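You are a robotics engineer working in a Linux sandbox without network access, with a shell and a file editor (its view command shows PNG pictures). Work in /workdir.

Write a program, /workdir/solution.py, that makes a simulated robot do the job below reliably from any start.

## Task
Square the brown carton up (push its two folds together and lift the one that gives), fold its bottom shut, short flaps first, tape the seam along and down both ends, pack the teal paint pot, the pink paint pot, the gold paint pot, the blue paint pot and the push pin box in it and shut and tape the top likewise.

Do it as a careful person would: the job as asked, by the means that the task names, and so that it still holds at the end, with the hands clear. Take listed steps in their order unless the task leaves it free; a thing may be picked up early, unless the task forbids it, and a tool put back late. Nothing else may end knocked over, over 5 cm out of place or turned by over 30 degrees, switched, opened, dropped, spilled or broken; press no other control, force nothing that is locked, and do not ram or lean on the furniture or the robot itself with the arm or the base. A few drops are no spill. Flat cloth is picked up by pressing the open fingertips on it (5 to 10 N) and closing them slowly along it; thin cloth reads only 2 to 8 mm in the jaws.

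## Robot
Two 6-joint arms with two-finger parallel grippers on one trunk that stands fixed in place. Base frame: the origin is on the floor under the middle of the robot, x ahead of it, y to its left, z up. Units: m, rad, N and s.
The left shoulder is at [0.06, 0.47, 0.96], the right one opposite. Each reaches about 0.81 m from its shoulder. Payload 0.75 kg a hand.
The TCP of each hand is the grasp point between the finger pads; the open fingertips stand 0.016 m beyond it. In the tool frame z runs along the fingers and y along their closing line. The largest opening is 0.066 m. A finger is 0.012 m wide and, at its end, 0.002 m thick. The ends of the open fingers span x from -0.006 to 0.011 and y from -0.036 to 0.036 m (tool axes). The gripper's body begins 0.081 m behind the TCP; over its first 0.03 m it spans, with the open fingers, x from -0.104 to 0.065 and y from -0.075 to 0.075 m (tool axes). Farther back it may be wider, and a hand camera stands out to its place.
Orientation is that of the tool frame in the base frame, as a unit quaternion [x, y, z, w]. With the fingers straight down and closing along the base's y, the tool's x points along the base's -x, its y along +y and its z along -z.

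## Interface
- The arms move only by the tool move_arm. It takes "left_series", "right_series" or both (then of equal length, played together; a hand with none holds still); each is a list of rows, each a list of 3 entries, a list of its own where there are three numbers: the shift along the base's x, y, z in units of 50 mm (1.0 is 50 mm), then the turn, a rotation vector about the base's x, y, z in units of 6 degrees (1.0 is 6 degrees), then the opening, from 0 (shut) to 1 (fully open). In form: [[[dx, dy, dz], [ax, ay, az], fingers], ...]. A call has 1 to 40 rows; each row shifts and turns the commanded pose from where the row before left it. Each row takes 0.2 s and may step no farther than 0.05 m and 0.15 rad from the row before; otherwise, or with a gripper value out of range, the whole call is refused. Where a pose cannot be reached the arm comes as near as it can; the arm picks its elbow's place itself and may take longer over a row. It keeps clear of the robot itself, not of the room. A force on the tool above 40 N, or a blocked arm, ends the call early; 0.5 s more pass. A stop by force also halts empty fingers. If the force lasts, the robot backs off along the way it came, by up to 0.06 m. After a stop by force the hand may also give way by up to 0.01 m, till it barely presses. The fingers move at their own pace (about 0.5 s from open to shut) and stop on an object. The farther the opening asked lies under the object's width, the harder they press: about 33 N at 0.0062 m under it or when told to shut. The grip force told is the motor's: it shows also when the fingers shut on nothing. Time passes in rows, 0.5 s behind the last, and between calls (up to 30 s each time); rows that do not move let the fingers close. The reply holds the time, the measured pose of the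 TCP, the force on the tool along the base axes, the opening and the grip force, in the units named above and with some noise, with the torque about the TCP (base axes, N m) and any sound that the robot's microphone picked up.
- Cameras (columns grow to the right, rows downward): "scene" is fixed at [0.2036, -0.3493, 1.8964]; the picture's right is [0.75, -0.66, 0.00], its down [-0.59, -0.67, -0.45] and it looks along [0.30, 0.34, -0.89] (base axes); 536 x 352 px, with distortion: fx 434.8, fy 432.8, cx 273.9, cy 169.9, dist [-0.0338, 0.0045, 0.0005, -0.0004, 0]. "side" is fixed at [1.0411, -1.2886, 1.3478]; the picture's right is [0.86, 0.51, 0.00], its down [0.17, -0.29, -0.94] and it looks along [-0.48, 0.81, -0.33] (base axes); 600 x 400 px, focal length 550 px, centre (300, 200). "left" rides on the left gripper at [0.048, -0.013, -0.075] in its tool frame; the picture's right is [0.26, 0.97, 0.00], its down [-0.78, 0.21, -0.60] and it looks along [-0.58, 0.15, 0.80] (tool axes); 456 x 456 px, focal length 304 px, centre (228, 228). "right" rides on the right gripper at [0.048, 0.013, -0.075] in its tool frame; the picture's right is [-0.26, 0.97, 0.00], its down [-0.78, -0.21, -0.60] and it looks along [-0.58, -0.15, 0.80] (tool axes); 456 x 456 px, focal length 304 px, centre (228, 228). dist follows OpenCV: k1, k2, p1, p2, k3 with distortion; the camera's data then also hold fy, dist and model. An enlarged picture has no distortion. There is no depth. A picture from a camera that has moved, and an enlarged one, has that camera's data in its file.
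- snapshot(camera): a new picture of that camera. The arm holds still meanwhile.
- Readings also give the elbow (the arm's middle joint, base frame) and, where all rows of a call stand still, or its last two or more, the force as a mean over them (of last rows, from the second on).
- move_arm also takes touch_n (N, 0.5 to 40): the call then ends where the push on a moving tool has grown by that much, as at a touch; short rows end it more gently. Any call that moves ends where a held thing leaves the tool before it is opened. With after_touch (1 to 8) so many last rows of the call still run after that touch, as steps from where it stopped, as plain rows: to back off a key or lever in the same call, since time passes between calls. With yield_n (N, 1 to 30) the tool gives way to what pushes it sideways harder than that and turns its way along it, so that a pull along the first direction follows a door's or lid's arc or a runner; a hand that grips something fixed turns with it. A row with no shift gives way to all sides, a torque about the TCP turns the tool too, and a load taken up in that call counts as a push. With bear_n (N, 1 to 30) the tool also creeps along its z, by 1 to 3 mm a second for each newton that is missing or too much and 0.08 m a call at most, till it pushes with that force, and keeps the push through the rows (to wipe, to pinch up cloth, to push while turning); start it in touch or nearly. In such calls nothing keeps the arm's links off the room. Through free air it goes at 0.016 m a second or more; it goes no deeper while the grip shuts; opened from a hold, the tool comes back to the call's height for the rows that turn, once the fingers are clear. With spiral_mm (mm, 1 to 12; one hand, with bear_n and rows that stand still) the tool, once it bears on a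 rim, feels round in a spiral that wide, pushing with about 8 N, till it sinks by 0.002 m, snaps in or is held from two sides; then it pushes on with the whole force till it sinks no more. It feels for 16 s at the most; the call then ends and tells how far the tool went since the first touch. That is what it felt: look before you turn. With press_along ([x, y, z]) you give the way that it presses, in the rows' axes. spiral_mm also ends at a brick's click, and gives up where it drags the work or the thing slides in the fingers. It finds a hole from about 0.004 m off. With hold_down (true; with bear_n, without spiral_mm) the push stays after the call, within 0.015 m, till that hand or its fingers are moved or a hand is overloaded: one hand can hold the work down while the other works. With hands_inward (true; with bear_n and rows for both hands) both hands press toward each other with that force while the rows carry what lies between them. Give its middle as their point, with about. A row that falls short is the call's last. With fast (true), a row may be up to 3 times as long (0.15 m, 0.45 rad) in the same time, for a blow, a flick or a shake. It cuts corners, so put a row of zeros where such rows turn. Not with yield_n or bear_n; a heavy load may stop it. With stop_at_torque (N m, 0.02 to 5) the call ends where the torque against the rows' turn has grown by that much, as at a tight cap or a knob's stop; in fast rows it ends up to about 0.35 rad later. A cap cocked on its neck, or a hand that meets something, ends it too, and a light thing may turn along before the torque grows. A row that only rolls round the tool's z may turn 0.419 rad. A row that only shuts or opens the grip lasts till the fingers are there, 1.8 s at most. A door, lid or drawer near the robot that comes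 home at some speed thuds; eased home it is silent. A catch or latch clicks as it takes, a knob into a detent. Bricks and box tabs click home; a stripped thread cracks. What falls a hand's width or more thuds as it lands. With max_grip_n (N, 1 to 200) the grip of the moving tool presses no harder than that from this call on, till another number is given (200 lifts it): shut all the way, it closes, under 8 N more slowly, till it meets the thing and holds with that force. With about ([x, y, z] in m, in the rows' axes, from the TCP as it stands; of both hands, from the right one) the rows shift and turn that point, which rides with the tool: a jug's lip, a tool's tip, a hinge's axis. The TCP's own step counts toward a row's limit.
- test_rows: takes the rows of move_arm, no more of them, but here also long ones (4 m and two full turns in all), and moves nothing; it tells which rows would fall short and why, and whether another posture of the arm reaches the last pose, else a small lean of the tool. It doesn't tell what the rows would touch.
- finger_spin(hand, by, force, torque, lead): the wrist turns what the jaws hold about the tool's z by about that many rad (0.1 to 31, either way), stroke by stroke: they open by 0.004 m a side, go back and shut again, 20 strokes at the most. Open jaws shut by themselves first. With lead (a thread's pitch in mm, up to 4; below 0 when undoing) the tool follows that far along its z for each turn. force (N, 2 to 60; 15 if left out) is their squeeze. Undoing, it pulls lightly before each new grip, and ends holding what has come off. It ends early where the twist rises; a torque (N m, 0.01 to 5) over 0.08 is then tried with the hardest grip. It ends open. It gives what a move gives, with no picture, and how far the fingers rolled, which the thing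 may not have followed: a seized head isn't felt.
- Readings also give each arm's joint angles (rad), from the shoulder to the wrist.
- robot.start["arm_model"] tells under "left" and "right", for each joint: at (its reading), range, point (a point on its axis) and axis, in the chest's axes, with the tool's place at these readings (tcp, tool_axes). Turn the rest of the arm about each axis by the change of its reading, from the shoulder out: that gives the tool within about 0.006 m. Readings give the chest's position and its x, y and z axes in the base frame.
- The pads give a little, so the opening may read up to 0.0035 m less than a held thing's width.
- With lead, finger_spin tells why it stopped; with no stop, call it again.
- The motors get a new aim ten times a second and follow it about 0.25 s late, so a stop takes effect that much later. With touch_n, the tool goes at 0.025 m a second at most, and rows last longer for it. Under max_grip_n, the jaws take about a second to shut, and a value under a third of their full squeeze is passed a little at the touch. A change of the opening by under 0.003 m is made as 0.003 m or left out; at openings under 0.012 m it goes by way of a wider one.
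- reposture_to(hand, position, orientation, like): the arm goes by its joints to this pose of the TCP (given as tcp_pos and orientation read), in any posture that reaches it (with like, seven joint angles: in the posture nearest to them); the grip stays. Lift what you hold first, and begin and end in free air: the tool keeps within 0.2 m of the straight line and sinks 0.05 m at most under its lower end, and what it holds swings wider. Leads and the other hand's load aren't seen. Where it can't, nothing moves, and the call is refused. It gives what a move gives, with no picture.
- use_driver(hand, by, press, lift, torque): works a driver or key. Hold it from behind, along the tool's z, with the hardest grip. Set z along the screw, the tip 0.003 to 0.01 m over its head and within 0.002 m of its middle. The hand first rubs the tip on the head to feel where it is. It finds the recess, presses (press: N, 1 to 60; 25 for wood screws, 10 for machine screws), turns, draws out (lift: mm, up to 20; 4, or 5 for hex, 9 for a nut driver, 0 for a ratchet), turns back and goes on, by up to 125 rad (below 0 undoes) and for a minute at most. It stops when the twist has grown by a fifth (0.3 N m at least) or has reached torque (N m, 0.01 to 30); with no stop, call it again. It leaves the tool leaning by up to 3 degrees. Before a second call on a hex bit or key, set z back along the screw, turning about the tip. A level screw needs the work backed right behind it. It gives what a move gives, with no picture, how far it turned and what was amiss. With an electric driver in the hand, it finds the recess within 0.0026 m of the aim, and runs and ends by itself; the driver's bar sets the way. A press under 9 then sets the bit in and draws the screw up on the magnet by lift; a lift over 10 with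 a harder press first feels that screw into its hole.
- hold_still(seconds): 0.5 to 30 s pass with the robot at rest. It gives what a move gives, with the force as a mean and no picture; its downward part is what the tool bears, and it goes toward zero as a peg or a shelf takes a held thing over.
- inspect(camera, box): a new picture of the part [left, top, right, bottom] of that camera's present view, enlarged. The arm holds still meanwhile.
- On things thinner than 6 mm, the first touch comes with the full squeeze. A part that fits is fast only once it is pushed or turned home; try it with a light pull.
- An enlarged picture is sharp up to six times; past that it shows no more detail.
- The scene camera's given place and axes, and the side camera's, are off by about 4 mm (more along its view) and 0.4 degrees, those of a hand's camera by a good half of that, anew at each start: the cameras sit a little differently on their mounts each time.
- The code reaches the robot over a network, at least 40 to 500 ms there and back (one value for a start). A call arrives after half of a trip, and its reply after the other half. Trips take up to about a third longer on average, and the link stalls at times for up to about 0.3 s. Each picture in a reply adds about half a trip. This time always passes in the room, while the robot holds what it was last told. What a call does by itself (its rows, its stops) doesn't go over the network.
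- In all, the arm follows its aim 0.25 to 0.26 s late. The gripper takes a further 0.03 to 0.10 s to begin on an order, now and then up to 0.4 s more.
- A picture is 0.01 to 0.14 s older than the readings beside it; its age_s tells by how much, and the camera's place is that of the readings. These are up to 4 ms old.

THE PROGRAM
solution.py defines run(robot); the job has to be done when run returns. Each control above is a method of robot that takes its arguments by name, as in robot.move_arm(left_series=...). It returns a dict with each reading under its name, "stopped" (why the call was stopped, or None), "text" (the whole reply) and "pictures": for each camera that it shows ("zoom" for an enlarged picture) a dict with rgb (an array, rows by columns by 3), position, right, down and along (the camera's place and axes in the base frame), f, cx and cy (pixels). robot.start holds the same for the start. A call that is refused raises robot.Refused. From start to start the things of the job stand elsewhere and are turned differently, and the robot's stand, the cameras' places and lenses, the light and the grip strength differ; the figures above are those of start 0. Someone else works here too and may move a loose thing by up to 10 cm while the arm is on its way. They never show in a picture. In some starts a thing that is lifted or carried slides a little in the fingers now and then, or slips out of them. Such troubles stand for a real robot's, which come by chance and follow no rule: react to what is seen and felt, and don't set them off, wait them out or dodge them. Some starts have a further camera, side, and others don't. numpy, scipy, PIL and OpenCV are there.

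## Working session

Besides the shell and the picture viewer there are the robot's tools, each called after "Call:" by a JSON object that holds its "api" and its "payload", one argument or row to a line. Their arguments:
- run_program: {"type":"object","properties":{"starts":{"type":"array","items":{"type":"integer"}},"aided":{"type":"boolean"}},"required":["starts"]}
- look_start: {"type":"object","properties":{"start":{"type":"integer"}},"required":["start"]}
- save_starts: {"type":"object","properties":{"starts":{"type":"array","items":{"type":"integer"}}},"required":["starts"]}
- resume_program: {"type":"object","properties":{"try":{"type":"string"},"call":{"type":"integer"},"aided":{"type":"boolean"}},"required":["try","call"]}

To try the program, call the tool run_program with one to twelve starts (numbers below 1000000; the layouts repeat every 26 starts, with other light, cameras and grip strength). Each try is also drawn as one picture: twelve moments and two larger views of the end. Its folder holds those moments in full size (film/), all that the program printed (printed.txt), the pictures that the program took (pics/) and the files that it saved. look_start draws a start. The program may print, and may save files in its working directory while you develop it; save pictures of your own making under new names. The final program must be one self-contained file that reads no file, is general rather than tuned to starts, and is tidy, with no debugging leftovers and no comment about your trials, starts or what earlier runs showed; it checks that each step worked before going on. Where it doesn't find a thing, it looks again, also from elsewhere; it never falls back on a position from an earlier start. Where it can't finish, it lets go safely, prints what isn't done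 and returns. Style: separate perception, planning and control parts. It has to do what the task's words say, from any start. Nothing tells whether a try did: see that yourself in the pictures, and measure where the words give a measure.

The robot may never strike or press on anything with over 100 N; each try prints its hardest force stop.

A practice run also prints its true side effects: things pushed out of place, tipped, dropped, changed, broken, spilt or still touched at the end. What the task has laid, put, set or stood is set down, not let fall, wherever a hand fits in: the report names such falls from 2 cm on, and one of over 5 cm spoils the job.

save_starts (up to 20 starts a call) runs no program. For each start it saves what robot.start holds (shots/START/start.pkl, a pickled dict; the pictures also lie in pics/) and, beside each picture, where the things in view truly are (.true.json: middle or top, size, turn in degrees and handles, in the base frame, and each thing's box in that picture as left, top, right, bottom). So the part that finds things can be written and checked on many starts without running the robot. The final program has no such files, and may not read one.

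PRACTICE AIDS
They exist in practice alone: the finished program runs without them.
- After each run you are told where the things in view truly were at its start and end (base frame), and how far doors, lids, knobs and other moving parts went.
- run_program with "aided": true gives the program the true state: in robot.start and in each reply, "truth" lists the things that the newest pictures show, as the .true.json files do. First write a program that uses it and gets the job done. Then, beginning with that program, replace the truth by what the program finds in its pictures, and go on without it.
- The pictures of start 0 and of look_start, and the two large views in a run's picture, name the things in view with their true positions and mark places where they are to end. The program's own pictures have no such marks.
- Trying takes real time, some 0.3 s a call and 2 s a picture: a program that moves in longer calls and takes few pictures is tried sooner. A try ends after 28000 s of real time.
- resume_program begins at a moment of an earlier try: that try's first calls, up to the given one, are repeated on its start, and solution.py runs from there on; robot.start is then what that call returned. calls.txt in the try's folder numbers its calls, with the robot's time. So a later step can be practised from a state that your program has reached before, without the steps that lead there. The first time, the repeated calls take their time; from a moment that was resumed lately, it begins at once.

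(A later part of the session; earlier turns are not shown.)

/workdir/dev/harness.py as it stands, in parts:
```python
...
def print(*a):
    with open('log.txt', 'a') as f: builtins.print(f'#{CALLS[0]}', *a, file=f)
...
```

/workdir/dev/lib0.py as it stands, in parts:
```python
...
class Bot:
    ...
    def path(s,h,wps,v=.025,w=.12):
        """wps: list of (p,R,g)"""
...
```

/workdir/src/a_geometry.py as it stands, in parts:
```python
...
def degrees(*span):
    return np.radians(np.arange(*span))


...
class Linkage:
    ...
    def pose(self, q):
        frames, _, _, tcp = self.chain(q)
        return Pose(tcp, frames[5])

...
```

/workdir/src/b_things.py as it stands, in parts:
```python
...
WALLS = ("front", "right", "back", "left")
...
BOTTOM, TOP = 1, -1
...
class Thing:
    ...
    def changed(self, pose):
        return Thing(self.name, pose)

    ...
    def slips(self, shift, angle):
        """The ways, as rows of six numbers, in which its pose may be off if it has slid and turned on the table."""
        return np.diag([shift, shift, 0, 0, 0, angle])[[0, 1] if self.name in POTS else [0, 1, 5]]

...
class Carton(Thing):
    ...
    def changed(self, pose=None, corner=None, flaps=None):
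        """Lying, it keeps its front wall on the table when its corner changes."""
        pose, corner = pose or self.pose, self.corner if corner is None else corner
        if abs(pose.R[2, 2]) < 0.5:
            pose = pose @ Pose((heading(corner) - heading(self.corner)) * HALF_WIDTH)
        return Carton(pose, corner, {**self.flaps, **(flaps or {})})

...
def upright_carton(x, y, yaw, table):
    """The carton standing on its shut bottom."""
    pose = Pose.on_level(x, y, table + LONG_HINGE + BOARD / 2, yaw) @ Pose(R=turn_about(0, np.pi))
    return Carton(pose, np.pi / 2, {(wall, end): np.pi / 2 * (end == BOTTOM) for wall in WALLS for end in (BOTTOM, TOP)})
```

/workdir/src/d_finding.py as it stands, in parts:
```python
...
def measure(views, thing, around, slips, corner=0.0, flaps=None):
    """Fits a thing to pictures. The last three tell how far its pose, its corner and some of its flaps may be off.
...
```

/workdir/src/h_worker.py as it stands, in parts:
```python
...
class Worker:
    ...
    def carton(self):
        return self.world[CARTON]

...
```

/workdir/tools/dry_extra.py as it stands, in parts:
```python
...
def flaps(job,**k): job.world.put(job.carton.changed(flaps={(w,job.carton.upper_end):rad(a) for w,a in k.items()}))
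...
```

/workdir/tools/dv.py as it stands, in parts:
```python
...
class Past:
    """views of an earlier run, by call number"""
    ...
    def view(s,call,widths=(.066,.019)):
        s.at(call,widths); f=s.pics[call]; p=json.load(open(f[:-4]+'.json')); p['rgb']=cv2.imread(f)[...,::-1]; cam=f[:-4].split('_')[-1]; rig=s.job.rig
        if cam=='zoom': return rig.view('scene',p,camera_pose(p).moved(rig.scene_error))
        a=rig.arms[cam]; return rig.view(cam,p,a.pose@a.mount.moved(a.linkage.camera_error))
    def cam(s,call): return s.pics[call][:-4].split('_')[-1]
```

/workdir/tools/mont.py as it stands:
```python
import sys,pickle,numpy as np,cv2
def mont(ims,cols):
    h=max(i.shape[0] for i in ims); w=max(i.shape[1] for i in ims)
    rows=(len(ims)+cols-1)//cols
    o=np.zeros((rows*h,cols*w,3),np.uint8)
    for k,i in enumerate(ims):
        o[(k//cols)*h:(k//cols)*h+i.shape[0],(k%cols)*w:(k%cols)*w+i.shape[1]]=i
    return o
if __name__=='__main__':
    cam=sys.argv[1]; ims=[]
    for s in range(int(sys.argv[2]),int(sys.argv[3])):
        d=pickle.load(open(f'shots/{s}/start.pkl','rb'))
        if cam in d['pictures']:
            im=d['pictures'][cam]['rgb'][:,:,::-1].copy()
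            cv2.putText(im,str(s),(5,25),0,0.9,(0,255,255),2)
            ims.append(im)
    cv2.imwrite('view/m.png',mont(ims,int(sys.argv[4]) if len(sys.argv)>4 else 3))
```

```bash
cd /workdir; cat dev/harness.py; cat tools/s.sh tools/w.sh tools/near.sh
```

```text
# ---------------------------------------------------------------- development harness
import builtins, glob, io, pickle, time, traceback
np.set_printoptions(precision=3, suppress=True, linewidth=200)
CALLS = [0]; TRUE = {}; REC = []; JOB = [None]
def print(*a):
    with open('log.txt', 'a') as f: builtins.print(f'#{CALLS[0]}', *a, file=f)
def mm(v): return ' '.join(f'{x*1e3:.1f}' for x in np.ravel(v))
def m0(v): return ' '.join(f'{x*1e3:.0f}' for x in np.ravel(v))
def dg(v): return ' '.join(f'{math.degrees(x):.1f}' for x in np.ravel(v))
def angles():
    t = TRUE.get('brown carton inside', {})
    return 'TRUE ' + ' '.join(n.split()[2][0] + n.split()[3][0].upper() + f"={t['now']:.0f}" for n, t in sorted(TRUE.items()) if 'now' in t and t['fresh'] and abs(t['now']) > 1 and 'back wall' not in n)
class Spy:
    def __init__(s, r): s._r = r; s.start = r.start; s.Refused = r.Refused
    def __getattr__(s, n):
        f = getattr(s._r, n)
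        def g(**kw):
            CALLS[0] += 1; r = f(**kw)
            if 'truth' in r:
                for t in TRUE.values(): t['fresh'] = False
                TRUE.update({t['name']: {**t, 'fresh': True} for t in r['truth']})
            ex = [l for l in r['text'].split('\n') if l.startswith('heard')]
            if ex or r.get('stopped'): print('   ', *ex, r.get('stopped') or '')
            if n == 'move_arm' and JOB[0]:
                for a in JOB[0].arms:
                    if a.hand + '_series' in kw:
                        a.read(r); REC.append((CALLS[0], a.hand, a.goal, a.q, a.nominal.joints([a.aim])[0], a.heading, a.push, a.force, r[a.hand + '_wrist_torque'], len(kw[a.hand + '_series'])))
                        if VERBOSE[0]:
                            g = a.target.gap_to(a.pose)
                            print('     ', a.hand[0], 'p', ' '.join(f'{x*1e3:.0f}' for x in a.pose.p), '| off', mm(g[:3]), '|', dg(g[3:]), '| push', a.push.round(0), 'F', a.force.round(0), 'w', mm(a.width))
                if VERBOSE[0] > 1: print('     ', angles())
            return r
        return g
VERBOSE = [0]
class P(pickle.Pickler):
    def persistent_id(s, o):
        if isinstance(o, Spy): return 'robot'
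        if isinstance(o, type) and globals().get(o.__name__) is o: return o.__name__
class U(pickle.Unpickler):
    def persistent_load(s, i): return s.robot if i == 'robot' else globals()[i]
def checkpoint(job, tag):
    with open(f'cp_{tag}_{CALLS[0]}.pkl', 'wb') as f: P(f).dump((job, TRUE))
    print('== checkpoint', tag, '|', angles())
def restore(robot, run, tag):
    f = sorted(glob.glob(f'/workdir/runs/{run}*/cp_{tag}_*.pkl'))[0]
    u = U(open(f, 'rb')); u.robot = robot; job, t = u.load(); TRUE.update(t); CALLS[0] = int(f.split('_')[-1][:-4]); return job
TNAME = {GUN: 'red tape gun', CARTON: 'brown carton', LEAFLET: 'carton leaflet'}
def compare(thing):
    t = TRUE.get(TNAME.get(thing.name, thing.name))
    if thing.name == CARTON:
        fl = ' '.join(w[0] + 'TB'[e > 0] + f'={math.degrees(a):.0f}' for (w, e), a in sorted(thing.flaps.items()) if abs(a) > .02)
        f = thing.wall_frame('front')
        return f'EST corner {dg(thing.corner)} {fl} front {mm(f.p)} yaw {dg(f.yaw)} | {angles()} front {t and (t["centre"], t["yaw"], t["tilt"])}'
    return f'EST {thing.name} {mm(thing.pose.p)} yaw {dg(thing.pose.yaw)} TRUE {t and (t["centre"], t["yaw"], t["tilt"], t["fresh"])}'
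_measure = measure
def measure(views, thing, *a, **k):
    out, fit = _measure(views, thing, *a, **k)
    FITS.append(fit.matched)
    gunfit = {'measure_held', 'track_gun', 'fitted'} & {sys._getframe(1).f_code.co_name, sys._getframe(2).f_code.co_name}
    if not QUIET[0] and not gunfit: print('   measure', f'share {fit.share:.2f} of {fit.seen}', compare(out))
    if DRAW[0] > 1:
        with open(f'm_{CALLS[0]:03d}_{thing.name[:4]}.pkl', 'wb') as f: P(f).dump((views, thing, a, k, TRUE))
    if DRAW[0] and not gunfit:
        for i, v in enumerate(views):
            im = np.clip(v.rgb[..., ::-1] * 300, 0, 255).astype('uint8').copy()
            o = Outline(v, v.pose, Boxes(out.boxes() + [Box(b.name, b.pose, b.half, None, b.drum) for b in a[0]]))
            if len(o.index):
                for p, inner, d, c in zip(o.pixels, o.inner, *o.search(v, np.full(len(o.index), 4.))):
                    cv2.circle(im, tuple(int(round(x * 8)) for x in p), 10, ((255, 128, 0) if inner else (0, 255, 0)) if abs(d) < 2 and c > .15 else (0, 0, 255), -1, cv2.LINE_AA, 3)
            cv2.imwrite(f'fit_{CALLS[0]:03d}_{thing.name[:4]}{i}.png', im)
    return out, fit
DRAW = [1]
def side(job, point, radius, cam='side'):
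    P0 = job.rig.pics.get(cam)
    if P0 is None: return
    v = View(P0, camera_pose(P0)); px, d = v.project(vec(*point)); k = radius * v.focal / d
    job.rig.robot.inspect(camera=cam, box=[int(x) for x in (*np.clip(px - k, 0, v.size - 20), *np.clip(px + k, 20, v.size))])
def run(robot):
    robot = Spy(robot); t0 = time.process_time()
    if RESUME:
        def clock(run, tag):
            f = sorted(glob.glob(f'/workdir/runs/{run}*/cp_{tag}_*.pkl'))[0]; n = f.split('_')[-1][:-4]
            return [float(l.split()[1]) for l in open(f.rsplit('/', 1)[0] + '/calls.txt') if l.split()[0] == n][0]
        job = restore(robot, *(RESUME if isinstance(RESUME, tuple) else min(RESUME, key=lambda r: abs(clock(*r) - robot.start['clock']))))
    else:
        job = Job(robot); job.rig.pics = {k: v for k, v in robot.start['pictures'].items() if k in ('side', 'scene')}
    JOB[0] = job
    try: trial(job)
    except Exception: print(traceback.format_exc())
    print('end, cpu', round(time.process_time() - t0, 1), angles()); pickle.dump(REC, open('rec.pkl', 'wb'))
angles_ = angles
side_ = side
def gun_truth(G0):
    from scipy.optimize import least_squares
    t = TRUE['red tape gun']; c = vec(*t['centre']); hd = vec(*t['handles'][0]) - c
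    def res(v):
        G = turn(v) @ G0
        return np.r_[(G @ [-.0931, -.0176, 0] - hd) / .0006, (math.degrees(math.acos(np.clip(G[2, 2], -1, 1))) - t['tilt']) / .4, wrap(math.atan2(G[1, 0], G[0, 0]) - rad(t['yaw'])) * math.hypot(G[0, 0], G[1, 0]) / .006, v * .5]
    return Pose(c, turn(least_squares(res, np.zeros(3)).x) @ G0)
def gun_true_(job, seam=None):
    if not TRUE.get('red tape gun', {}).get('fresh'): return ''
    est = job.right.pose @ job.right.hold; g = gun_truth(est.R); h = g.inverse() @ job.right.pose
    out = f'| hold {mm(h.p)} rot {dg(rotvec_of(h.R @ np.diag([1., -1, -1])))}'
    if seam:
        t = TRUE['brown carton']; yaw = rad(t['yaw']); c = vec(*t['centre']); f = Pose.on_level(*c + heading(yaw + np.pi / 2) * (HALF_WIDTH + BOARD / 2) + UP * (LONG_HINGE + BOARD / 2), yaw)
        if np.linalg.norm(f.p - seam.frame.p) > .05: f = Pose.on_level(*c - heading(yaw + np.pi / 2) * (HALF_WIDTH + BOARD / 2) + UP * (LONG_HINGE + BOARD / 2), yaw)
        out = f'| T {m0(f.inverse()(g(ROLLER)))} psi {math.degrees(math.atan2(-g.R[:, 0] @ seam.frame.R[:, 0], -g.R[2, 0])):.0f} C {m0(f.p[:2])} {t["yaw"]:.0f} sw {math.degrees(math.asin(g.R[:, 0] @ seam.frame.R[:, 1])):.1f}/{math.degrees(math.asin(est.R[:, 0] @ seam.frame.R[:, 1])):.1f} grip {m0(f.inverse()(g(GUN_GRIP))[1])}/{m0(seam.frame.inverse()(est(GUN_GRIP))[1])}'
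    else: out += f' EST {mm(job.right.hold.inverse().p)} rot {dg(rotvec_of(job.right.hold.inverse().R @ np.diag([1., -1, -1])))}'
    return out
def _wrap(cls, name, after=None, before=None):
    f = getattr(cls, name)
    def g(self, *a, **k):
        if before: before(self, *a, **k)
        r = f(self, *a, **k)
        if after: after(self, r, *a, **k)
        return r
    setattr(cls, name, g)
def _short(a): return ' '.join(x if isinstance(x, str) else x.hand if isinstance(x, Arm) else '' for x in a)
for _n in 'lay_straight open_out stand_up steer fold_pair fold_long_flaps press_shut clamp take_stock put_in nudge shift_item take_gun tape_stroke put_back back_off search'.split():
    _wrap(Job, _n, before=lambda s, *a, _n=_n, **k: print('>', _n, _short(a), '|', angles()))
_wrap(Job, 'tape_holds', after=lambda s, r, arm: print('tape_holds', arm.hand, r))
_wrap(Job, 'take_gun', after=lambda s, r: print('gun taken', mm(s.right.width), gun_true_(s)))
_wrap(Job, 'look_at_gun', after=lambda s, r, *a: print('gun seen', r, gun_true_(s), 'fit', *HELD))
HELD = []; _mh = measure_held
def measure_held(*a):
    r = _mh(*a); HELD[:] = r[1].matched, r[1].seen; return r
def _tr(s, r, *a):
    if TRACK[0]: print('   track', dg(rotvec_of(s.gun_seen.inverse().R @ np.diag([1., -1, -1]))), m0(s.gun_seen.inverse().p), FITS[-5:])
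TRACK = [0]; FITS = []
_wrap(Job, 'track_gun', after=_tr)
_wrap(Job, 'look_at_load', after=lambda s, r, arm: print('hold', mm(arm.hold.p), dg(rotvec_of(arm.hold.R)), mm(arm.width), TRUE.get(arm.held, {}).get('tilt')))
_wrap(Rig, 'drive', after=lambda s, r, *a: print('     drive', mm(r), [round(float(np.linalg.norm(a.push)), 1) for a in s.arms.values()], angles(), TRUE.get('brown carton', {}).get('centre'), TRUE.get('brown carton', {}).get('yaw'), TRUE.get('brown carton', {}).get('tilt')))
def _follow(s, r, ways, *a, **k):
    job = JOB[0]
    if s.right in ways and s.right.held == GUN and 'brown carton' in TRUE and True:
        seam = Seam(job.carton)
        if np.linalg.norm(s.right.pose(s.right.contact) - seam.frame.p) < .17:
            print('     tape', m0(seam.frame.inverse()(s.right.pose(s.right.contact))), m0(s.right.width), gun_true_(job, seam))
    elif len(ways) == 2 and np.any(s.left.push) and np.any(s.right.push) and sys._getframe(2).f_code.co_name in ("squeeze", "clamp"):
        t = TRUE.get('brown carton', {})
        print('     span', mm(np.linalg.norm(s.right.pose.p - s.left.pose.p) - np.linalg.norm(s.right.target.p - s.left.target.p)), angles(), t.get('centre'), t.get('tilt'))
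import sys
_ts = tape_shown
def tape_shown(view, points, across):
    r = _ts(view, points, across)
    row = points[:, None] + np.outer(np.add.outer((-0.01, 0.01, -0.045, 0.045), (-0.004, 0, 0.004)), across)
    rgb = view.colours_at(view.project(row)[0]).reshape(-1, 4, 3, 3).mean(2); red = rgb[..., 0] - rgb[..., 1]
    print('   redness', ' '.join(f'{x:.1f}' if ok else '-' for x, ok in zip(red[:, :2].min(1) / red[:, 2:].mean(1), view.shows(row).all(1))))
    with open(f'ts_{CALLS[0]}.pkl', 'wb') as f: P(f).dump((view, points, across))
    return r
_wrap(Rig, 'follow', after=_follow)
TAGS = 'surveyed square bottom btaped over packed top done tidy'.split()
def all_steps(job, first=0, last=9):
    for k, (what, step) in list(enumerate(job.steps()))[first:last]:
        t0 = time.process_time()
        try: step()
        except Trouble:
            print('FAILED', what, traceback.format_exc()); job.back_off(); return
        print('done:', what, 'cpu', round(time.process_time() - t0)); checkpoint(job, TAGS[k])
        if STOCK[0] and k: stock_test(job, k)
STOCK = [0]; QUIET = [0]
_take_stock = Job.take_stock
def take_stock(job):
    QUIET[0] = 1
    try: _take_stock(job)
    finally: QUIET[0] = 0
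    print('stock', compare(job.carton))
Job.take_stock = take_stock
def stock_test(job, k):
    job.park(); keep = dict(job.world.things); c = job.carton; t0 = time.process_time()
    job.world.put(c.slid(.03, -.02, .1).changed(flaps={(w, c.upper_end): rad(58 if w == 'front' else 90 if k in (1, 2, 4, 5, 6) else 0) for w in WALLS}))
    print('STOCK TEST', compare(c))
    try: job.take_stock()
    except Trouble as e: print('stock FAILS', e)
    job.world.things = keep; print('stock cpu', round(time.process_time() - t0))
_drive = Rig.drive
def _drive2(s, *a):
    r = _drive(s, *a); job = JOB[0]
    if r > .009 and sys._getframe(1).f_code.co_name == 'push_flaps':
        print('LAG pictures', angles())
        for a_ in job.arms: s.hand_view(a_)
        s.scene_view(job.carton.pose.p, .12); side(job, job.carton.pose.p + UP * .07, .12)
        with open(f'lag_{CALLS[0]}.pkl', 'wb') as f: P(f).dump((job, TRUE))
    return r
Rig.drive = _drive2
#!/bin/bash
# s.sh N : summary of the newest N runs
cd /workdir; for d in $(ls -d runs/* | tail -${1:-1}); do echo "=== $d: $(grep -h -E 'done:' $d/log.txt | tail -1 | cut -c1-60) $(grep -h 'end, cpu' $d/log.txt | cut -c1-22)"; grep -h -E "trouble|FAILED|Error|^Trouble|force|thud|tape_holds.*False|> search" $d/log.txt | cut -c1-${2:-170} | head -${3:-12}; done
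#!/bin/bash
# w.sh run from to [width] [pattern to drop]
awk -v a=$2 -v b=$3 '{n=substr($1,2)+0} n>=a && n<=b' /workdir/runs/$1*/log.txt | grep -v -E "${5:-measure}" | sed 's/ *heard: rip.*/ rip/; s/ | TRUE.*//' | awk '{if ($2=="rip") printf "r "; else print}' | cut -c1-${4:-130}
#!/bin/bash
# near.sh RUN : the near end of each stroke
grep -E "  tape -?[0-9]|gun seen|heard: snap|redness|> put_back" /workdir/runs/$1*/log.txt | awk '/tape -1[1-9][0-9] /{f=1} /> put_back/{f=0} /redness/{if (r++%2==0) print; next} f' | sed 's/ C [0-9]* -[0-9]* -[0-9]*//; s/gun seen None | hold [^r]*//; s/EST [^r]*/E /; s/ grip.*//; s/     */ /' | cut -c1-90 | head -${2:-50}
```

```bash
cd /workdir; sed -n 225,344p src/f_steps.py; grep -n -E "trouble|stock|> take_stock" runs/149_start79/log.txt | cut -c1-260 | head -20
```

```text
POT_CORNER = 0.074                  # how far from the carton's middle the pots are to stand, along its length


def entries(pose):
    """Poses above the open carton from which the tool may go straight to a pose within."""
    for slant in (0, 0.5, 1):
        way = UP + level(pose.R[:, 2] / pose.R[2, 2]) * slant
        yield pose.shifted(way * 0.19)


def packing_ways(carton, name, hold):
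    """Ways to lower a held thing into the carton: a pot toward a corner, the pin box into the middle."""
    if name == PINS:
        places = itertools.product((0,), (0, 0.012, -0.012, 0.024, -0.024), degrees(0, 360, 12))
    else:
        turns = np.radians((22, -22, 30, -30, 38, -38)) - math.atan2(hold.R[1, 1], hold.R[1, 0])
        places = itertools.product((0.036, -0.036, 0.041, -0.041), (0.033, -0.033), np.r_[turns, turns + np.pi])
    for (along, across, yaw), tilt in itertools.product(places, (0, 6, -6)):
        foot = carton.floor @ Pose.on_level(along, across, 0.025 * math.sin(rad(abs(tilt))), yaw)
        down = foot @ hold.inverse()
        down = down.turned(down.R[:, 1] * rad(tilt), foot.p)
        for above in entries(down):
            yield abs(tilt) / 6, [above, down]


def nudging_ways(carton, pot):
    """Ways for the shut fingers to go down beside a packed pot and, opening there, to push it on into its corner."""
    floor = carton.floor
    along = floor.inverse()(pot.pose.p)[0]
    outward = floor.R[:, 0] * np.sign(along)
    for lean, side in itertools.product(degrees(12, 37, 4), (1, -1)):
        grip = grasp(pot, lean, floor.yaw + side * np.pi / 2).shifted(-outward * abs(along))
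        start, end = grip.shifted(outward * min(abs(along) - 0.043, 0)), grip.shifted(outward * (POT_CORNER - 0.064))
        for above in entries(start):
            yield 0, [above, start, end, above]


GUN_GRIP, GUN_NOSE, GUN_CENTRE = vec(-0.052, -0.018, -0.014), vec(0.148, -0.018, -GUN_MIDDLE), vec(0.025, -0.01, 0)
GUN_TILT, GUN_OPENING, GUN_WEIGHT = rad(42), 0.054, 4.0
DEEP_GRIP = 0.021                   # a wider grip on the handle is a shallow one, in which the gun swivels
GUN_HOLD = Pose(GUN_GRIP - (0.003, 0, 0.005), turn_about(1, -GUN_TILT) @ np.diag([1, -1, -1])).inverse()
HOLD_DOWN, ROLLING = 17.0, 7.5      # the pushes of the left hand on the carton, and of the roller


def on_its_nose(pose, angle):
    """The pose of the lying gun with its handle raised."""
    return pose.turned(pose.R[:, 1] * angle, pose(GUN_NOSE))


def raising_gun_ways(gun):
    """Ways to take the gun's handle from above and to raise it in an arc, the hand keeping its orientation."""
    for lean, pitch, yaw in itertools.product((0, 2, -2, 4, -4), (0, 6), (0, 3, -3, 6, -6, 9, -9)):
        gripped = gun.pose.turned(UP * rad(yaw), gun.pose(GUN_GRIP))
        axes = gripped.R @ turn(np.radians((lean, pitch, 0))) @ np.diag([1, -1, -1])
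        arc = [Pose(on_its_nose(gripped, angle)(GUN_GRIP), axes) for angle in np.linspace(0, GUN_TILT + rad(pitch), 8)]
        yield abs(lean) / 4 + pitch / 15 + abs(yaw) / 12, [arc[0].shifted(UP * 0.11)] + arc + [arc[-1].shifted(UP * 0.06)]


def lowering_gun_ways(place, hold):
    """The other way round, for the gun as it lies in the hand."""
    tool = hold.inverse()
    tilt, grip = math.asin(tool.R[0, 2]), vec(tool.p[0] - 0.004, tool.p[1], GUN_GRIP[2])
    for yaw, pitch in itertools.product((0, 3, -3, 6, -6, 10, -10, 15, -15), (0, 6)):
        lying, angle = place.turned(UP * rad(yaw)), tilt + rad(pitch)
        landing = on_its_nose(lying, angle) @ tool
        arc = [Pose(on_its_nose(lying, part)(grip), landing.R) for part in np.linspace(angle, rad(2), 8)[1:]]
        yield abs(yaw) / 15 + pitch / 15, [landing.shifted(UP * 0.07), landing] + arc + [arc[-1].shifted(UP * 0.11)]


class Seam:
    """The roller's way over the shut carton. A place on it is the length rolled from the middle toward the near end."""

    FLAT = HALF_LENGTH + BOARD
    BEND = ROLLER_RADIUS * np.pi / 2
    WALL = FLAT + BEND
    START, LANDING, CAUGHT, TIP, DOWN, END = -WALL - 0.055, 0.024 - FLAT, -0.05, FLAT - 0.013, WALL + 0.012, WALL + 0.048

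    def __init__(self, carton):
        yaw = WORK_PLACE[2] + wrap(2 * (carton.pose.yaw - WORK_PLACE[2])) / 2
        self.frame = Pose.on_level(*carton.pose.p + UP * (LONG_HINGE + BOARD / 2), yaw)

    def at(self, place):
        """The roller's middle, the way out of the carton and the way onward."""
        far, beyond = -np.sign(place), abs(place) - self.FLAT
        angle = far * np.clip(beyond / ROLLER_RADIUS, 0, np.pi / 2)
        outward, onward = vec(math.sin(angle), 0, math.cos(angle)), vec(-math.cos(angle), 0, math.sin(angle))
        touch = vec(far * min(abs(place), self.FLAT), 0, -max(beyond - self.BEND, 0))
        return self.frame(touch + outward * ROLLER_RADIUS), self.frame.R @ outward, self.frame.R @ onward

    def gun_at(self, place, off=0.0, pitch=None):
        """The gun's pose, so far off the carton. It hangs nose down as far as the near edge, where it is tipped back."""
        if pitch is None:
            pitch = rad(np.interp(place, (-0.12, self.TIP, self.FLAT), (0, -8, -66)))
        middle, outward, _ = self.at(place)
        axes = self.frame.R @ turn_about(1, pitch) @ np.array([(0, 1, 0), (0, 0, -1), (-1, 0, 0)])
        return Pose(middle + outward * off - axes @ ROLLER, axes)

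    def parting(self, tool, roller):
        """The tool's poses as the gun is drawn away from the near end and tipped up, till the tape parts."""
        along, across, _ = self.frame.R.T
        return [tool.turned(across * rad(45) * share, roller).shifted((UP * 0.05 - along * 0.11) * share - along * 0.012)
                for share in np.linspace(0, 1, 9)]


def astride_ways(seam):
    """Ways for the open fingers to press both long flaps shut near the near end."""
    along, across, _ = seam.frame.R.T
    for lean, spot in itertools.product((25, 32, 18), (0.055, 0.065, 0.075)):
        down = fingertips(seam.frame((-spot, 0, 0)), tool_axes(leaning(along, rad(lean)), across))
        yield abs(lean - 25) / 40 + spot * 15, [down.shifted(UP * 0.075), down]


def side_hold_ways(seam):
    """Ways for the shut fingers to hold the carton down beside the tape."""
    along, across, _ = seam.frame.R.T
    for lean, skew, roll in itertools.product((40, 48, 32), (25, 0, 45), degrees(0, 180, 30)):
        toward = along * math.sin(rad(skew)) - across * math.cos(rad(skew))
        down = fingertips(seam.frame((0, 0.06, 0.002)), tool_axes(leaning(toward, rad(lean)), along) @ turn_about(2, roll))
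        yield abs(lean - 40) / 40 + abs(skew - 25) / 80, [down.shifted(UP * 0.05), down]
209:#437 trouble with taping the seam: the tape does not lie all along the seam and down both ends
211:#444 > take_stock  | TRUE 
212:#447 stock EST corner 87.8 bB=86 fT=3 fB=87 lT=-1 lB=88 rB=88 front 385.7 -119.8 865.7 yaw -30.3 | TRUE  front ([0.382, -0.124, 0.864], -30.0, 90)
397:#829 trouble with packing the push pin box: the push pin box has been moved
399:#836 > take_stock  | TRUE 
400:#839 stock EST corner 88.3 bT=-19 bB=89 fT=-25 fB=90 lT=1 lB=90 rT=90 rB=90 front 394.1 -73.5 791.4 yaw 178.8 | TRUE  front ([0.392, -0.079, 0.79], 179.0, 90)
402:#839 trouble with packing the push pin box: there is no room for the push pin box
404:#846 > take_stock  | TRUE 
405:#849 stock EST corner 88.1 bT=-18 bB=89 fT=-26 fB=90 lB=90 rT=90 rB=90 front 394.1 -73.4 791.4 yaw 178.7 | TRUE  front ([0.392, -0.079, 0.79], 179.0, 90)
407:#849 trouble with packing the push pin box: there is no room for the push pin box
409:#856 > take_stock  | TRUE 
410:#859 stock EST corner 88.0 bT=-19 bB=89 fT=-26 fB=90 lB=90 rT=90 rB=90 front 394.1 -73.4 791.4 yaw 178.7 | TRUE  front ([0.392, -0.079, 0.79], 179.0, 90)
412:#859 trouble with packing the push pin box: there is no room for the push pin box
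414:#866 > take_stock  | TRUE 
415:#869 stock EST corner 88.1 bT=-19 bB=89 fT=-26 fB=90 lB=90 rT=90 rB=90 front 394.1 -73.4 791.4 yaw 178.8 | TRUE  front ([0.392, -0.079, 0.79], 179.0, 90)
417:#869 trouble with packing the push pin box: there is no room for the push pin box
419:#876 > take_stock  | TRUE 
420:#879 stock EST corner 88.1 bT=-19 bB=89 fT=-26 fB=90 lB=90 rT=89 rB=90 front 394.1 -73.4 791.4 yaw 178.7 | TRUE  front ([0.392, -0.079, 0.79], 179.0, 90)
```

```bash
cd /workdir; cat src/g_control.py; cat tools/dv.py
```

```text
# ======================================================================================
# Control: moving the arms and taking pictures
# ======================================================================================

FRICTION = vec(0.0052, 0.0108, 0.0075, 0.0022, 0.0017, 0.006)     # how far each joint trails its command
SOFTNESS = vec(0.010, 0.005, 0.005, 0.017, 0.012, 0.02)           # how far each joint gives, in rad per N m
ROW_SHIFT, ROW_TURN = 0.05, rad(6)
NO_PUSH = np.zeros(3)


class Blocked(Trouble):
    """A move ended early."""


def camera_pose(picture):
    return Pose(picture["position"], np.column_stack([picture["right"], picture["down"], picture["along"]]))


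class Arm:
    """One arm: its readings, what it was last told, and how to tell it so that it gets where it should.

    `push` is the force that it is to exert at the point `contact` of the tool. `held` names what it holds and `hold`
    is that thing's pose in the tool frame; the balls `load` fill it, and its `weight` hangs at the point `centre`.
    """

    def __init__(self, hand, start):
        self.hand = hand
        self.nominal = self.linkage = Linkage(hand)
        self.read(start)
        self.mount = self.reading.inverse() @ camera_pose(start["pictures"][hand])
        self.opening = min(self.width, FULL_OPENING)
        self.unload()
        self.rest()

    def unload(self):
        self.held, self.hold, self.load = None, None, NO_LOAD
        self.weight, self.centre, self.contact = 0.0, np.zeros(3), UP * FINGERTIP

    def take_up(self, name, hold):
        self.held, self.hold, self.load = name, hold, filling(Thing(name, hold).boxes())
        if name == GUN:
            self.weight, self.centre, self.contact = GUN_WEIGHT, hold(GUN_CENTRE), hold(ROLLER)

    def check_hold(self):
        if not fits_in(self.held, self.width):
            raise Trouble(f"the {self.held} is not in the {self.hand} hand")

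    def read(self, reply):
        side, self.angles = -1 if self.hand == "left" else 1, list(reply[self.hand + "_joint angles"])
        self.q = np.delete(self.angles, 2) * (side, 1, 1, side, 1, side)
        self.reading = Pose(reply[self.hand + "_tcp_pos"], Rotation.from_quat(reply[self.hand + "_orientation"]).as_matrix())
        self.width, self.force = reply[self.hand + "_width"], vec(*reply[self.hand + "_wrist_force"])

    def rest(self):
        """Makes the arm's present place its goal."""
        self.goal, self.driven = self.q, self.q
        self.heading, self.bias, self.push = np.zeros(6), np.zeros(6), NO_PUSH
        self.aim = self.aims_for([self.q], NO_PUSH)[0]

    @property
    def pose(self):
        return self.linkage.pose(self.q)

    @property
    def target(self):
        return self.linkage.pose(self.goal)

    @property
    def balls(self):
        return self.linkage.balls(self.q, self.width, self.load)

    def missing(self, way):
        """How far the point of contact trails its goal along a way, and the force that would make up for that."""
        lag = (self.target(self.contact) - self.pose(self.contact)) @ unit(way)
        return lag, lag / (SOFTNESS @ self.linkage.torques(self.goal, unit(way), self.target(self.contact)) ** 2)

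    def aims_for(self, track, push):
        """The poses to command along a joint track while the push changes evenly, allowing for sag and friction."""
        aims = []
        for self.goal, self.push in zip(track, np.linspace(self.push, push, len(track) + 1)[1:]):
            tool = self.nominal.pose(self.goal)
            torques = (self.nominal.torques(self.goal, self.push, tool(self.contact))
                       + self.nominal.torques(self.goal, UP * self.weight, tool(self.centre)))
            driven = self.goal + SOFTNESS * torques
            self.heading, self.driven = np.clip(self.heading + (driven - self.driven) / 0.003, -1, 1), driven
            aims.append(self.nominal.pose(driven - self.nominal.sag(self.goal) + FRICTION * self.heading + self.bias))
        return aims

    def rows_for(self, aims):
        rows = []
        for aim in aims:
            gap, self.aim = self.aim.gap_to(aim), aim
            rows.append([(gap[:3] / ROW_SHIFT).tolist(), (gap[3:] / ROW_TURN).tolist(), self.opening / FULL_OPENING])
        return rows


class Rig:
    """The robot's two arms and its cameras."""

    def __init__(self, robot):
        self.robot, self.sounds = robot, []
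        self.arms = {hand: Arm(hand, robot.start) for hand in HANDS}
        self.left, self.right = (self.arms[hand] for hand in HANDS)
        self.scene, self.scene_error, self.gains = robot.start["pictures"]["scene"], np.zeros(6), {}

    def other(self, arm):
        return self.left if arm is self.right else self.right

    def spread(self):
        """How much farther apart the hands are than they were sent."""
        return np.linalg.norm(self.right.pose.p - self.left.pose.p) - np.linalg.norm(self.right.target.p - self.left.target.p)

    def call(self, name, **arguments):
        try:
            reply = getattr(self.robot, name)(**arguments)
        except self.robot.Refused as refusal:
            raise Trouble(f"{name} was refused: {refusal}")
        for arm in self.arms.values():
            if arm.hand + "_tcp_pos" in reply:
                arm.read(reply)
        self.sounds += [line for line in reply["text"].splitlines() if line.startswith("heard")]
        return reply

    def anchor(self):
        """Makes the robot's aims known, at the start and after a stop, by sending the arms to where they are."""
        for arm in self.arms.values():
            arm.rest()
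            self.call("reposture_to", hand=arm.hand, position=arm.aim.p.tolist(), like=arm.angles,
                      orientation=Rotation.from_matrix(arm.aim.R).as_quat().tolist())

    def play(self, tracks, pushes=None, **options):
        """Plays joint tracks of equal length, one for each arm that moves, ending with the given pushes."""
        aims = {arm: [arm.aim] + arm.aims_for(track, (pushes or {}).get(arm, arm.push)) for arm, track in tracks.items()}
        rows = {arm: [] for arm in aims}
        for i in range(1, len(next(iter(aims.values())))):
            gaps = {arm: poses[i - 1].gap_to(poses[i]) for arm, poses in aims.items()}
            parts = max(len(between(poses[i - 1], poses[i], 0.048, 0.145)) for poses in aims.values())
            for arm, poses in aims.items():
                rows[arm] += arm.rows_for([poses[i - 1].moved(gaps[arm] * (k + 1) / parts) for k in range(parts)])
        for first in range(0, len(next(iter(rows.values()))), 40):
            reply = self.call("move_arm", **{arm.hand + "_series": r[first:first + 40] for arm, r in rows.items()}, **options)
            short = [f"{key}: {value}" for key, value in reply.items() if "out of reach" in key]
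            if reply["stopped"] or short:
                self.anchor()
                raise Blocked(reply["stopped"] or short[0])

    def follow(self, ways, step=0.015, step_angle=0.08, pushes=None):
        """Moves arms together on straight ways through their poses, of which each has equally many."""
        ways = {arm: [arm.target] + list(poses) for arm, poses in ways.items()}
        fine = {arm: [] for arm in ways}
        for i in range(1, len(next(iter(ways.values())))):
            parts = max(len(between(poses[i - 1], poses[i], step, step_angle)) for poses in ways.values())
            for arm, poses in ways.items():
                gap = poses[i - 1].gap_to(poses[i])
                fine[arm] += [poses[i - 1].moved(gap * (k + 1) / parts) for k in range(parts)]
        tracks = {arm: arm.linkage.joints(poses) for arm, poses in fine.items()}
        for arm, track in tracks.items():
            if not (attainable(track) and np.abs(np.diff([arm.goal, *track], axis=0)).max() < 2.5):
                raise Trouble(f"the {arm.hand} arm cannot follow that way")
        self.play(tracks, pushes)

    def shift(self, arm, by, step=0.015):
        self.follow({arm: [arm.target.shifted(by)]}, step)

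    def press(self, pushes, rows=4):
        """Changes the arms' pushes where they stand."""
        self.play({arm: [arm.goal] * rows for arm in pushes}, pushes)

    def bear(self, pushes, farthest=0.03):
        """Lets arms go on along their pushes until they truly exert them. Gives how far each went."""
        starts = {arm: arm.target.p for arm in pushes}
        self.press(pushes)
        for _ in range(8):
            ahead = {arm: max((arm.pose.p - arm.target.p) @ unit(push), 0) for arm, push in pushes.items()}
            if max(ahead.values()) < 0.0015:
                break
            if any(np.linalg.norm(arm.target.p - start) > farthest for arm, start in starts.items()):
                raise Trouble("a hand met nothing to press on")
            self.follow({arm: [arm.target.shifted(unit(push) * ahead[arm])] for arm, push in pushes.items()}, 0.005)
        return {arm: arm.target.p - start for arm, start in starts.items()}

    def touch_down(self, arm):
        """Lowers a hand by small steps until it trails them, as it has met something, and rests it there."""
        free, force = arm.missing(-UP)[0], arm.force[2]
        for _ in range(14):
            self.shift(arm, -UP * 0.002)
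            lag = arm.missing(-UP)[0]
            if lag > max(free, 0) + 0.003 or lag > free + 0.001 and arm.force[2] > force + 18:
                return self.follow({arm: [arm.target.shifted(UP * lag)]}, pushes={arm: -UP})
        raise Trouble("a hand met nothing to rest on")

    def drive(self, poses, ways, most):
        """Moves arms to poses against a resistance, pushing along some ways as hard as it takes. Gives the worst lag."""
        forces = {arm: np.linalg.norm(arm.push) for arm in poses}
        self.follow({arm: [pose] for arm, pose in poses.items()}, 0.006, pushes={arm: unit(ways[arm]) * forces[arm] for arm in poses})
        for _ in range(4):
            lacks = {arm: arm.missing(ways[arm]) for arm in poses}
            worst = max(abs(lag) for lag, _ in lacks.values())
            changed = {arm: np.clip(forces[arm] + 0.8 * lack, 0, most) for arm, (_, lack) in lacks.items()}
            if worst < 0.0035 or all(abs(changed[arm] - forces[arm]) < 0.5 for arm in poses):
                break
            forces = changed
            self.press({arm: unit(ways[arm]) * forces[arm] for arm in poses}, 3)
        return worst

    def settle(self, *arms, within=0.0015):
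        """Corrects arms in free air until they are where they were sent."""
        for _ in range(3):
            gaps = {arm: arm.pose.gap_to(arm.target) * (1, 1, 1, 0.1, 0.1, 0.1) for arm in arms}
            off = [arm for arm in arms if np.abs(gaps[arm]).max() > within]
            if not off:
                return
            for arm in off:
                error = arm.goal - arm.q
                arm.bias = np.clip(arm.bias + error * (error * arm.heading > 0), -0.03, 0.03)
                arm.heading = np.where(np.abs(error) > 0.002, np.sign(error), arm.heading)
            self.play({arm: [arm.goal] for arm in off})

    def grip(self, openings, force=200):
        """Opens or shuts grippers where they stand."""
        for arm, opening in openings.items():
            arm.opening = opening
        self.play({arm: [arm.goal] * 2 for arm in openings}, max_grip_n=force)

    def wait(self, seconds):
        self.call("hold_still", seconds=seconds)

    def view(self, camera, picture, pose):
        """A view in true colours, with the parts of the robot that may hide things in it."""
        middles, radii = (np.concatenate(part) for part in zip(*(arm.linkage.balls(arm.q, arm.width) for arm in self.arms.values())))
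        apart = np.linalg.norm(middles - pose.p, axis=1) > radii + 0.012
        hiding = middles[apart], radii[apart]
        if self.gains.get(camera) is None:
            self.gains[camera] = white_balance(View(picture, pose, hiding))
        return View(picture, pose, hiding, 1.0 if self.gains[camera] is None else self.gains[camera], 0.004 * (camera in HANDS))

    def hand_view(self, arm):
        picture = self.call("snapshot", camera=arm.hand)["pictures"][arm.hand]
        return self.view(arm.hand, picture, arm.pose @ arm.mount.moved(arm.linkage.camera_error))

    def scene_view(self, middle=None, radius=0.0):
        """The scene camera's whole picture, or an enlarged part round a point."""
        whole = View(self.scene, camera_pose(self.scene).moved(self.scene_error))
        low, high = np.zeros(2), whole.size
        if middle is not None:
            pixel, depth = whole.project(middle)
            reach = max(radius * whole.focal / depth, 30)
            low, high = np.clip(pixel - reach, 0, whole.size - 40), np.clip(pixel + reach, 40, whole.size)
        picture = self.call("inspect", camera="scene", box=[int(v) for v in (*low, *high)])["pictures"]["zoom"]
        return self.view("scene", picture, camera_pose(picture).moved(self.scene_error))
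"""helpers for offline work with the sources"""
import sys,pickle,json,glob,time,os
sys.path.insert(0,'/workdir/tools')
from mont import mont
for f in sorted(glob.glob('/workdir/src/*.py')): exec(compile(open(f).read(),f,'exec'))
np.set_printoptions(precision=3,suppress=True,linewidth=200)
campose=camera_pose
def truths(s):
    T={}
    for f in glob.glob(f'/workdir/shots/{s}/pics/*.true.json'):
        for t in json.load(open(f))['things']: T[t['name']]=t
    return T
def drawfit(view,cam,boxes,im=None,gain=1.2):
    im=np.clip(view.rgb[...,::-1]*255*gain,0,255).astype('uint8').copy() if im is None else im
    o=Outline(view,cam,boxes)
    if len(o.index):
        off,cl=o.search(view,np.full(len(o.index),4.))
        for p,i,d,c in zip(o.pixels,o.inner,off,cl):
            cv2.circle(im,tuple(int(round(v*8)) for v in p),10,((255,128,0) if i else (0,255,0)) if abs(d)<2 and c>.15 else (0,0,255),-1,cv2.LINE_AA,3)
    return im
def layout(s):
    D=pickle.load(open('/workdir/view/worlds.pkl','rb'))[s]; w=World()
    for n,(x,y,a) in D.items():
        w.put(flat_carton(x,y,a,.74) if n==CARTON else Thing(n,Pose.on_level(x,y,.74+GUN_MIDDLE*(n==GUN),a)))
    return w
LAYOUTS=list(range(14))+[20]
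LK={h:Linkage(h) for h in HANDS}
class U_(pickle.Unpickler):
    def persistent_load(s, i): return None if i=='robot' else globals()[i]
def load(run,pat): return U_(open(sorted(glob.glob(f'/workdir/runs/{run}*/{pat}'))[0],'rb')).load()
def show(views,thing,around,k=2,crop=True,cams=None):
    ims=[]
    for i,v in enumerate(views):
        im=cv2.resize(np.clip(v.rgb[...,::-1]*300,0,255).astype('uint8'),None,fx=k,fy=k,interpolation=cv2.INTER_CUBIC)
        o=Outline(v,cams[i] if cams else v.pose,Boxes(thing.boxes()+[Box(b.name,b.pose,b.half,None,b.drum) for b in around]))
        if len(o.index):
            for p,inn,d,c in zip(o.pixels,o.inner,*o.search(v,np.full(len(o.index),4.))):
                cv2.circle(im,tuple(int(round(((x+.5)*k-.5)*8)) for x in p),12,((255,128,0) if inn else (0,255,0)) if abs(d)<2 and c>.15 else (255,0,255) if inn else (0,0,255),-1,cv2.LINE_AA,3)
            if crop:
                lo=np.maximum(o.pixels.min(0)-30,0).astype(int)*k; hi=(o.pixels.max(0)+30).astype(int)*k; im=im[lo[1]:hi[1],lo[0]:hi[0]]
        ims.append(im)
    return ims
class Past:
    """views of an earlier run, by call number"""
    def __init__(s,run,tag='surveyed'):
        s.d=sorted(glob.glob(f'/workdir/runs/{run}*'))[0]; s.job,s.T=load(run,f'cp_{tag}_*'); s.R=pickle.load(open(s.d+'/rec.pkl','rb'))
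        calls=[l.split() for l in open(s.d+'/calls.txt')]; calls=[int(c[0]) for c in calls if c and c[-1] in('snapshot','inspect')]
        pics=sorted((f for f in glob.glob(s.d+'/pics/*.png') if not f.split('/')[-1].startswith('000')),key=lambda f:int(f.split('/')[-1].split('_')[0]))
        s.pics=dict(zip(calls[-len(pics):],pics)); s.log=open(s.d+'/log.txt').read().split('\n')
    def at(s,call,widths=(.066,.019)):
        for a,w in zip(s.job.arms,widths):
            r=[x for x in s.R if x[0]<=call and x[1]==a.hand]
            if r: a.q=r[-1][3]; a.goal=r[-1][2]
            a.width=w
    def view(s,call,widths=(.066,.019)):
        s.at(call,widths); f=s.pics[call]; p=json.load(open(f[:-4]+'.json')); p['rgb']=cv2.imread(f)[...,::-1]; cam=f[:-4].split('_')[-1]; rig=s.job.rig
        if cam=='zoom': return rig.view('scene',p,camera_pose(p).moved(rig.scene_error))
        a=rig.arms[cam]; return rig.view(cam,p,a.pose@a.mount.moved(a.linkage.camera_error))
    def cam(s,call): return s.pics[call][:-4].split('_')[-1]
```

```bash
cd /workdir; cat > /tmp/a.py <<'E'
import sys; sys.path.insert(0,'tools')
from dv import *
P=Past('149_start79','over')
print([ (c,P.cam(c)) for c in P.pics if 830<c<850])
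v=P.view(838); job=P.job
c=upright_carton(.394,.003,np.pi,job.world.table)
print(job.carton.pose.p,job.carton.pose.yaw, v.pose.p)
cv2.imwrite('view/m.png',cv2.resize(np.clip(v.rgb[...,::-1]*300,0,255).astype('uint8'),None,fx=1.3,fy=1.3))
E
python3 /tmp/a.py; sed -n 385,400p runs/149_start79/log.txt | cut -c1-220
```

```text
[(837, 'zoom'), (838, 'zoom'), (839, 'zoom'), (847, 'zoom'), (848, 'zoom'), (849, 'zoom')]
[ 0.4   -0.001  0.791] -3.1389658856239797 [0.297 0.197 1.783]
#791    measure share 1.00 of 38 EST blue paint pot 675.5 -269.7 741.7 yaw 0.0 TRUE ([0.672, -0.277, 0.76], -100.0, 0, True)
#797    measure share 0.87 of 55 EST blue paint pot 386.6 -18.8 941.2 yaw 119.7 TRUE ([0.387, -0.022, 0.961], 20.0, 1, True)
#797 hold 20.9 1.0 28.7 0.3 -149.3 0.1 49.3 1
#800    measure share 0.75 of 163 EST corner 88.7 bT=-20 bB=89 fT=-25 fB=90 lT=2 lB=90 rT=1 rB=90 front 394.1 -74.3 791.4 yaw 179.2 | TRUE bT=-20 fB=90 fT=-25 lW=88 rB=90 rW=88 front ([0.392, -0.079, 0.79], 179.0, 90)
#807    measure share 0.90 of 31 EST blue paint pot 359.3 32.2 749.1 yaw 119.3 TRUE ([0.358, 0.03, 0.767], 19.0, 0, True)
#807 > nudge blue paint pot | TRUE bB=90 bT=-20 fB=90 fT=-25 lW=88 rW=88
#810    measure share 0.89 of 230 EST corner 88.7 bT=-20 bB=89 fT=-25 fB=90 lT=2 lB=90 rT=1 rB=90 front 394.1 -73.7 791.4 yaw 179.6 | TRUE bB=90 bT=-20 fT=-25 lB=90 lW=88 rW=88 front ([0.392, -0.079, 0.79], 179.0, 90)
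#821    measure share 0.84 of 19 EST blue paint pot 314.9 34.5 749.1 yaw 119.7 TRUE ([0.312, 0.032, 0.767], 19.0, 0, True)
#821 > put_in push pin box | TRUE bB=90 bT=-20 fB=90 fT=-25 lW=88 rW=88
#824    measure share 0.91 of 58 EST push pin box 479.2 377.2 741.7 yaw -90.4 TRUE ([0.477, 0.373, 0.757], -91.0, 0, True)
#829    measure share 0.04 of 78 EST push pin box 478.2 377.8 741.7 yaw -90.1 TRUE ([0.524, 0.412, 0.757], -90.0, 0, True)
#829    measure share 0.98 of 54 EST push pin box 524.6 415.1 741.7 yaw -89.2 TRUE ([0.524, 0.412, 0.757], -90.0, 0, True)
#829 trouble with packing the push pin box: the push pin box has been moved
#829 > back_off  | TRUE bB=90 bT=-20 lB=90 lW=88 rB=90 rW=88
#836 > take_stock  | TRUE 
#839 stock EST corner 88.3 bT=-19 bB=89 fT=-25 fB=90 lT=1 lB=90 rT=90 rB=90 front 394.1 -73.5 791.4 yaw 178.8 | TRUE  front ([0.392, -0.079, 0.79], 179.0, 90)
```

View /workdir/view/m.png

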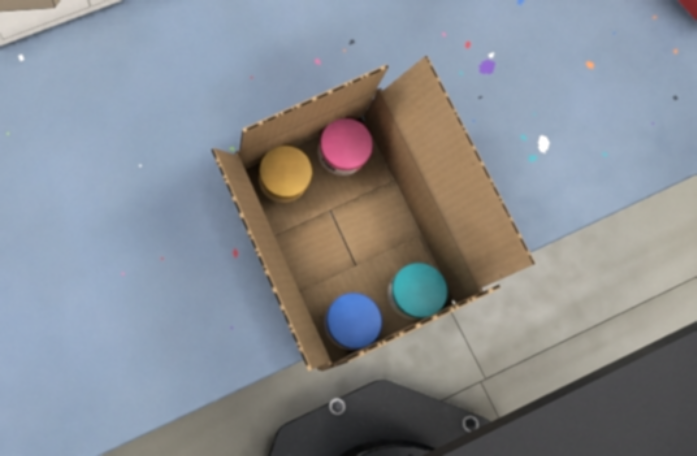

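```bash
cd /workdir; cat > /tmp/a.py <<'E'
import sys; sys.path.insert(0,'tools')
from dv import *
P=Past('149_start79','over')
v=P.view(838); job=P.job
h=P.view(821)
c=job.carton
c=c.changed(flaps={('front',TOP):rad(-25),('back',TOP):rad(-20)})
c,f=measure([v],c,[],c.slips(.008,.08),.03); print(f.share)
for views in ([v],[h],[v,h]):
  for wall in WALLS:
    flap=(wall,TOP); out=[]
    for angle in np.radians((-20,0,25,47,68,90)):
        g=c.changed(flaps={flap:angle}); t,f=measure(views,g,[],g.slips(.002,.02),flaps={flap:.15}); out.append(f'{math.degrees(t.flaps[flap]):.0f}:{f.merit:.0f}')
    print(len(views),wall,out)
E
python3 /tmp/a.py
```

```text
0.8307692307692308
1 front ['-25:161', '-0:121', '23:127', '47:98', '68:98', '90:106']
1 right ['-20:152', '1:167', '25:153', '47:158', '68:169', '90:177']
1 back ['-19:158', '3:96', '25:80', '47:96', '68:107', '90:89']
1 left ['-20:127', '1:158', '23:108', '47:101', '68:114', '90:114']
1 front ['-20:6', '0:2', '24:10', '47:-11', '68:-9', '90:-11']
1 right ['-20:4', '0:6', '25:5', '47:6', '68:3', '90:5']
1 back ['-20:6', '0:6', '25:2', '47:3', '68:-10', '90:-7']
1 left ['-20:6', '0:6', '25:6', '47:3', '68:-8', '90:-11']
2 front ['-25:167', '-0:125', '24:135', '47:84', '68:93', '90:104']
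2 right ['-20:156', '1:175', '25:158', '47:171', '68:171', '90:181']
2 back ['-19:164', '3:100', '25:78', '47:102', '68:95', '90:81']
2 left ['-20:133', '1:164', '23:114', '47:104', '69:130', '90:121']
```

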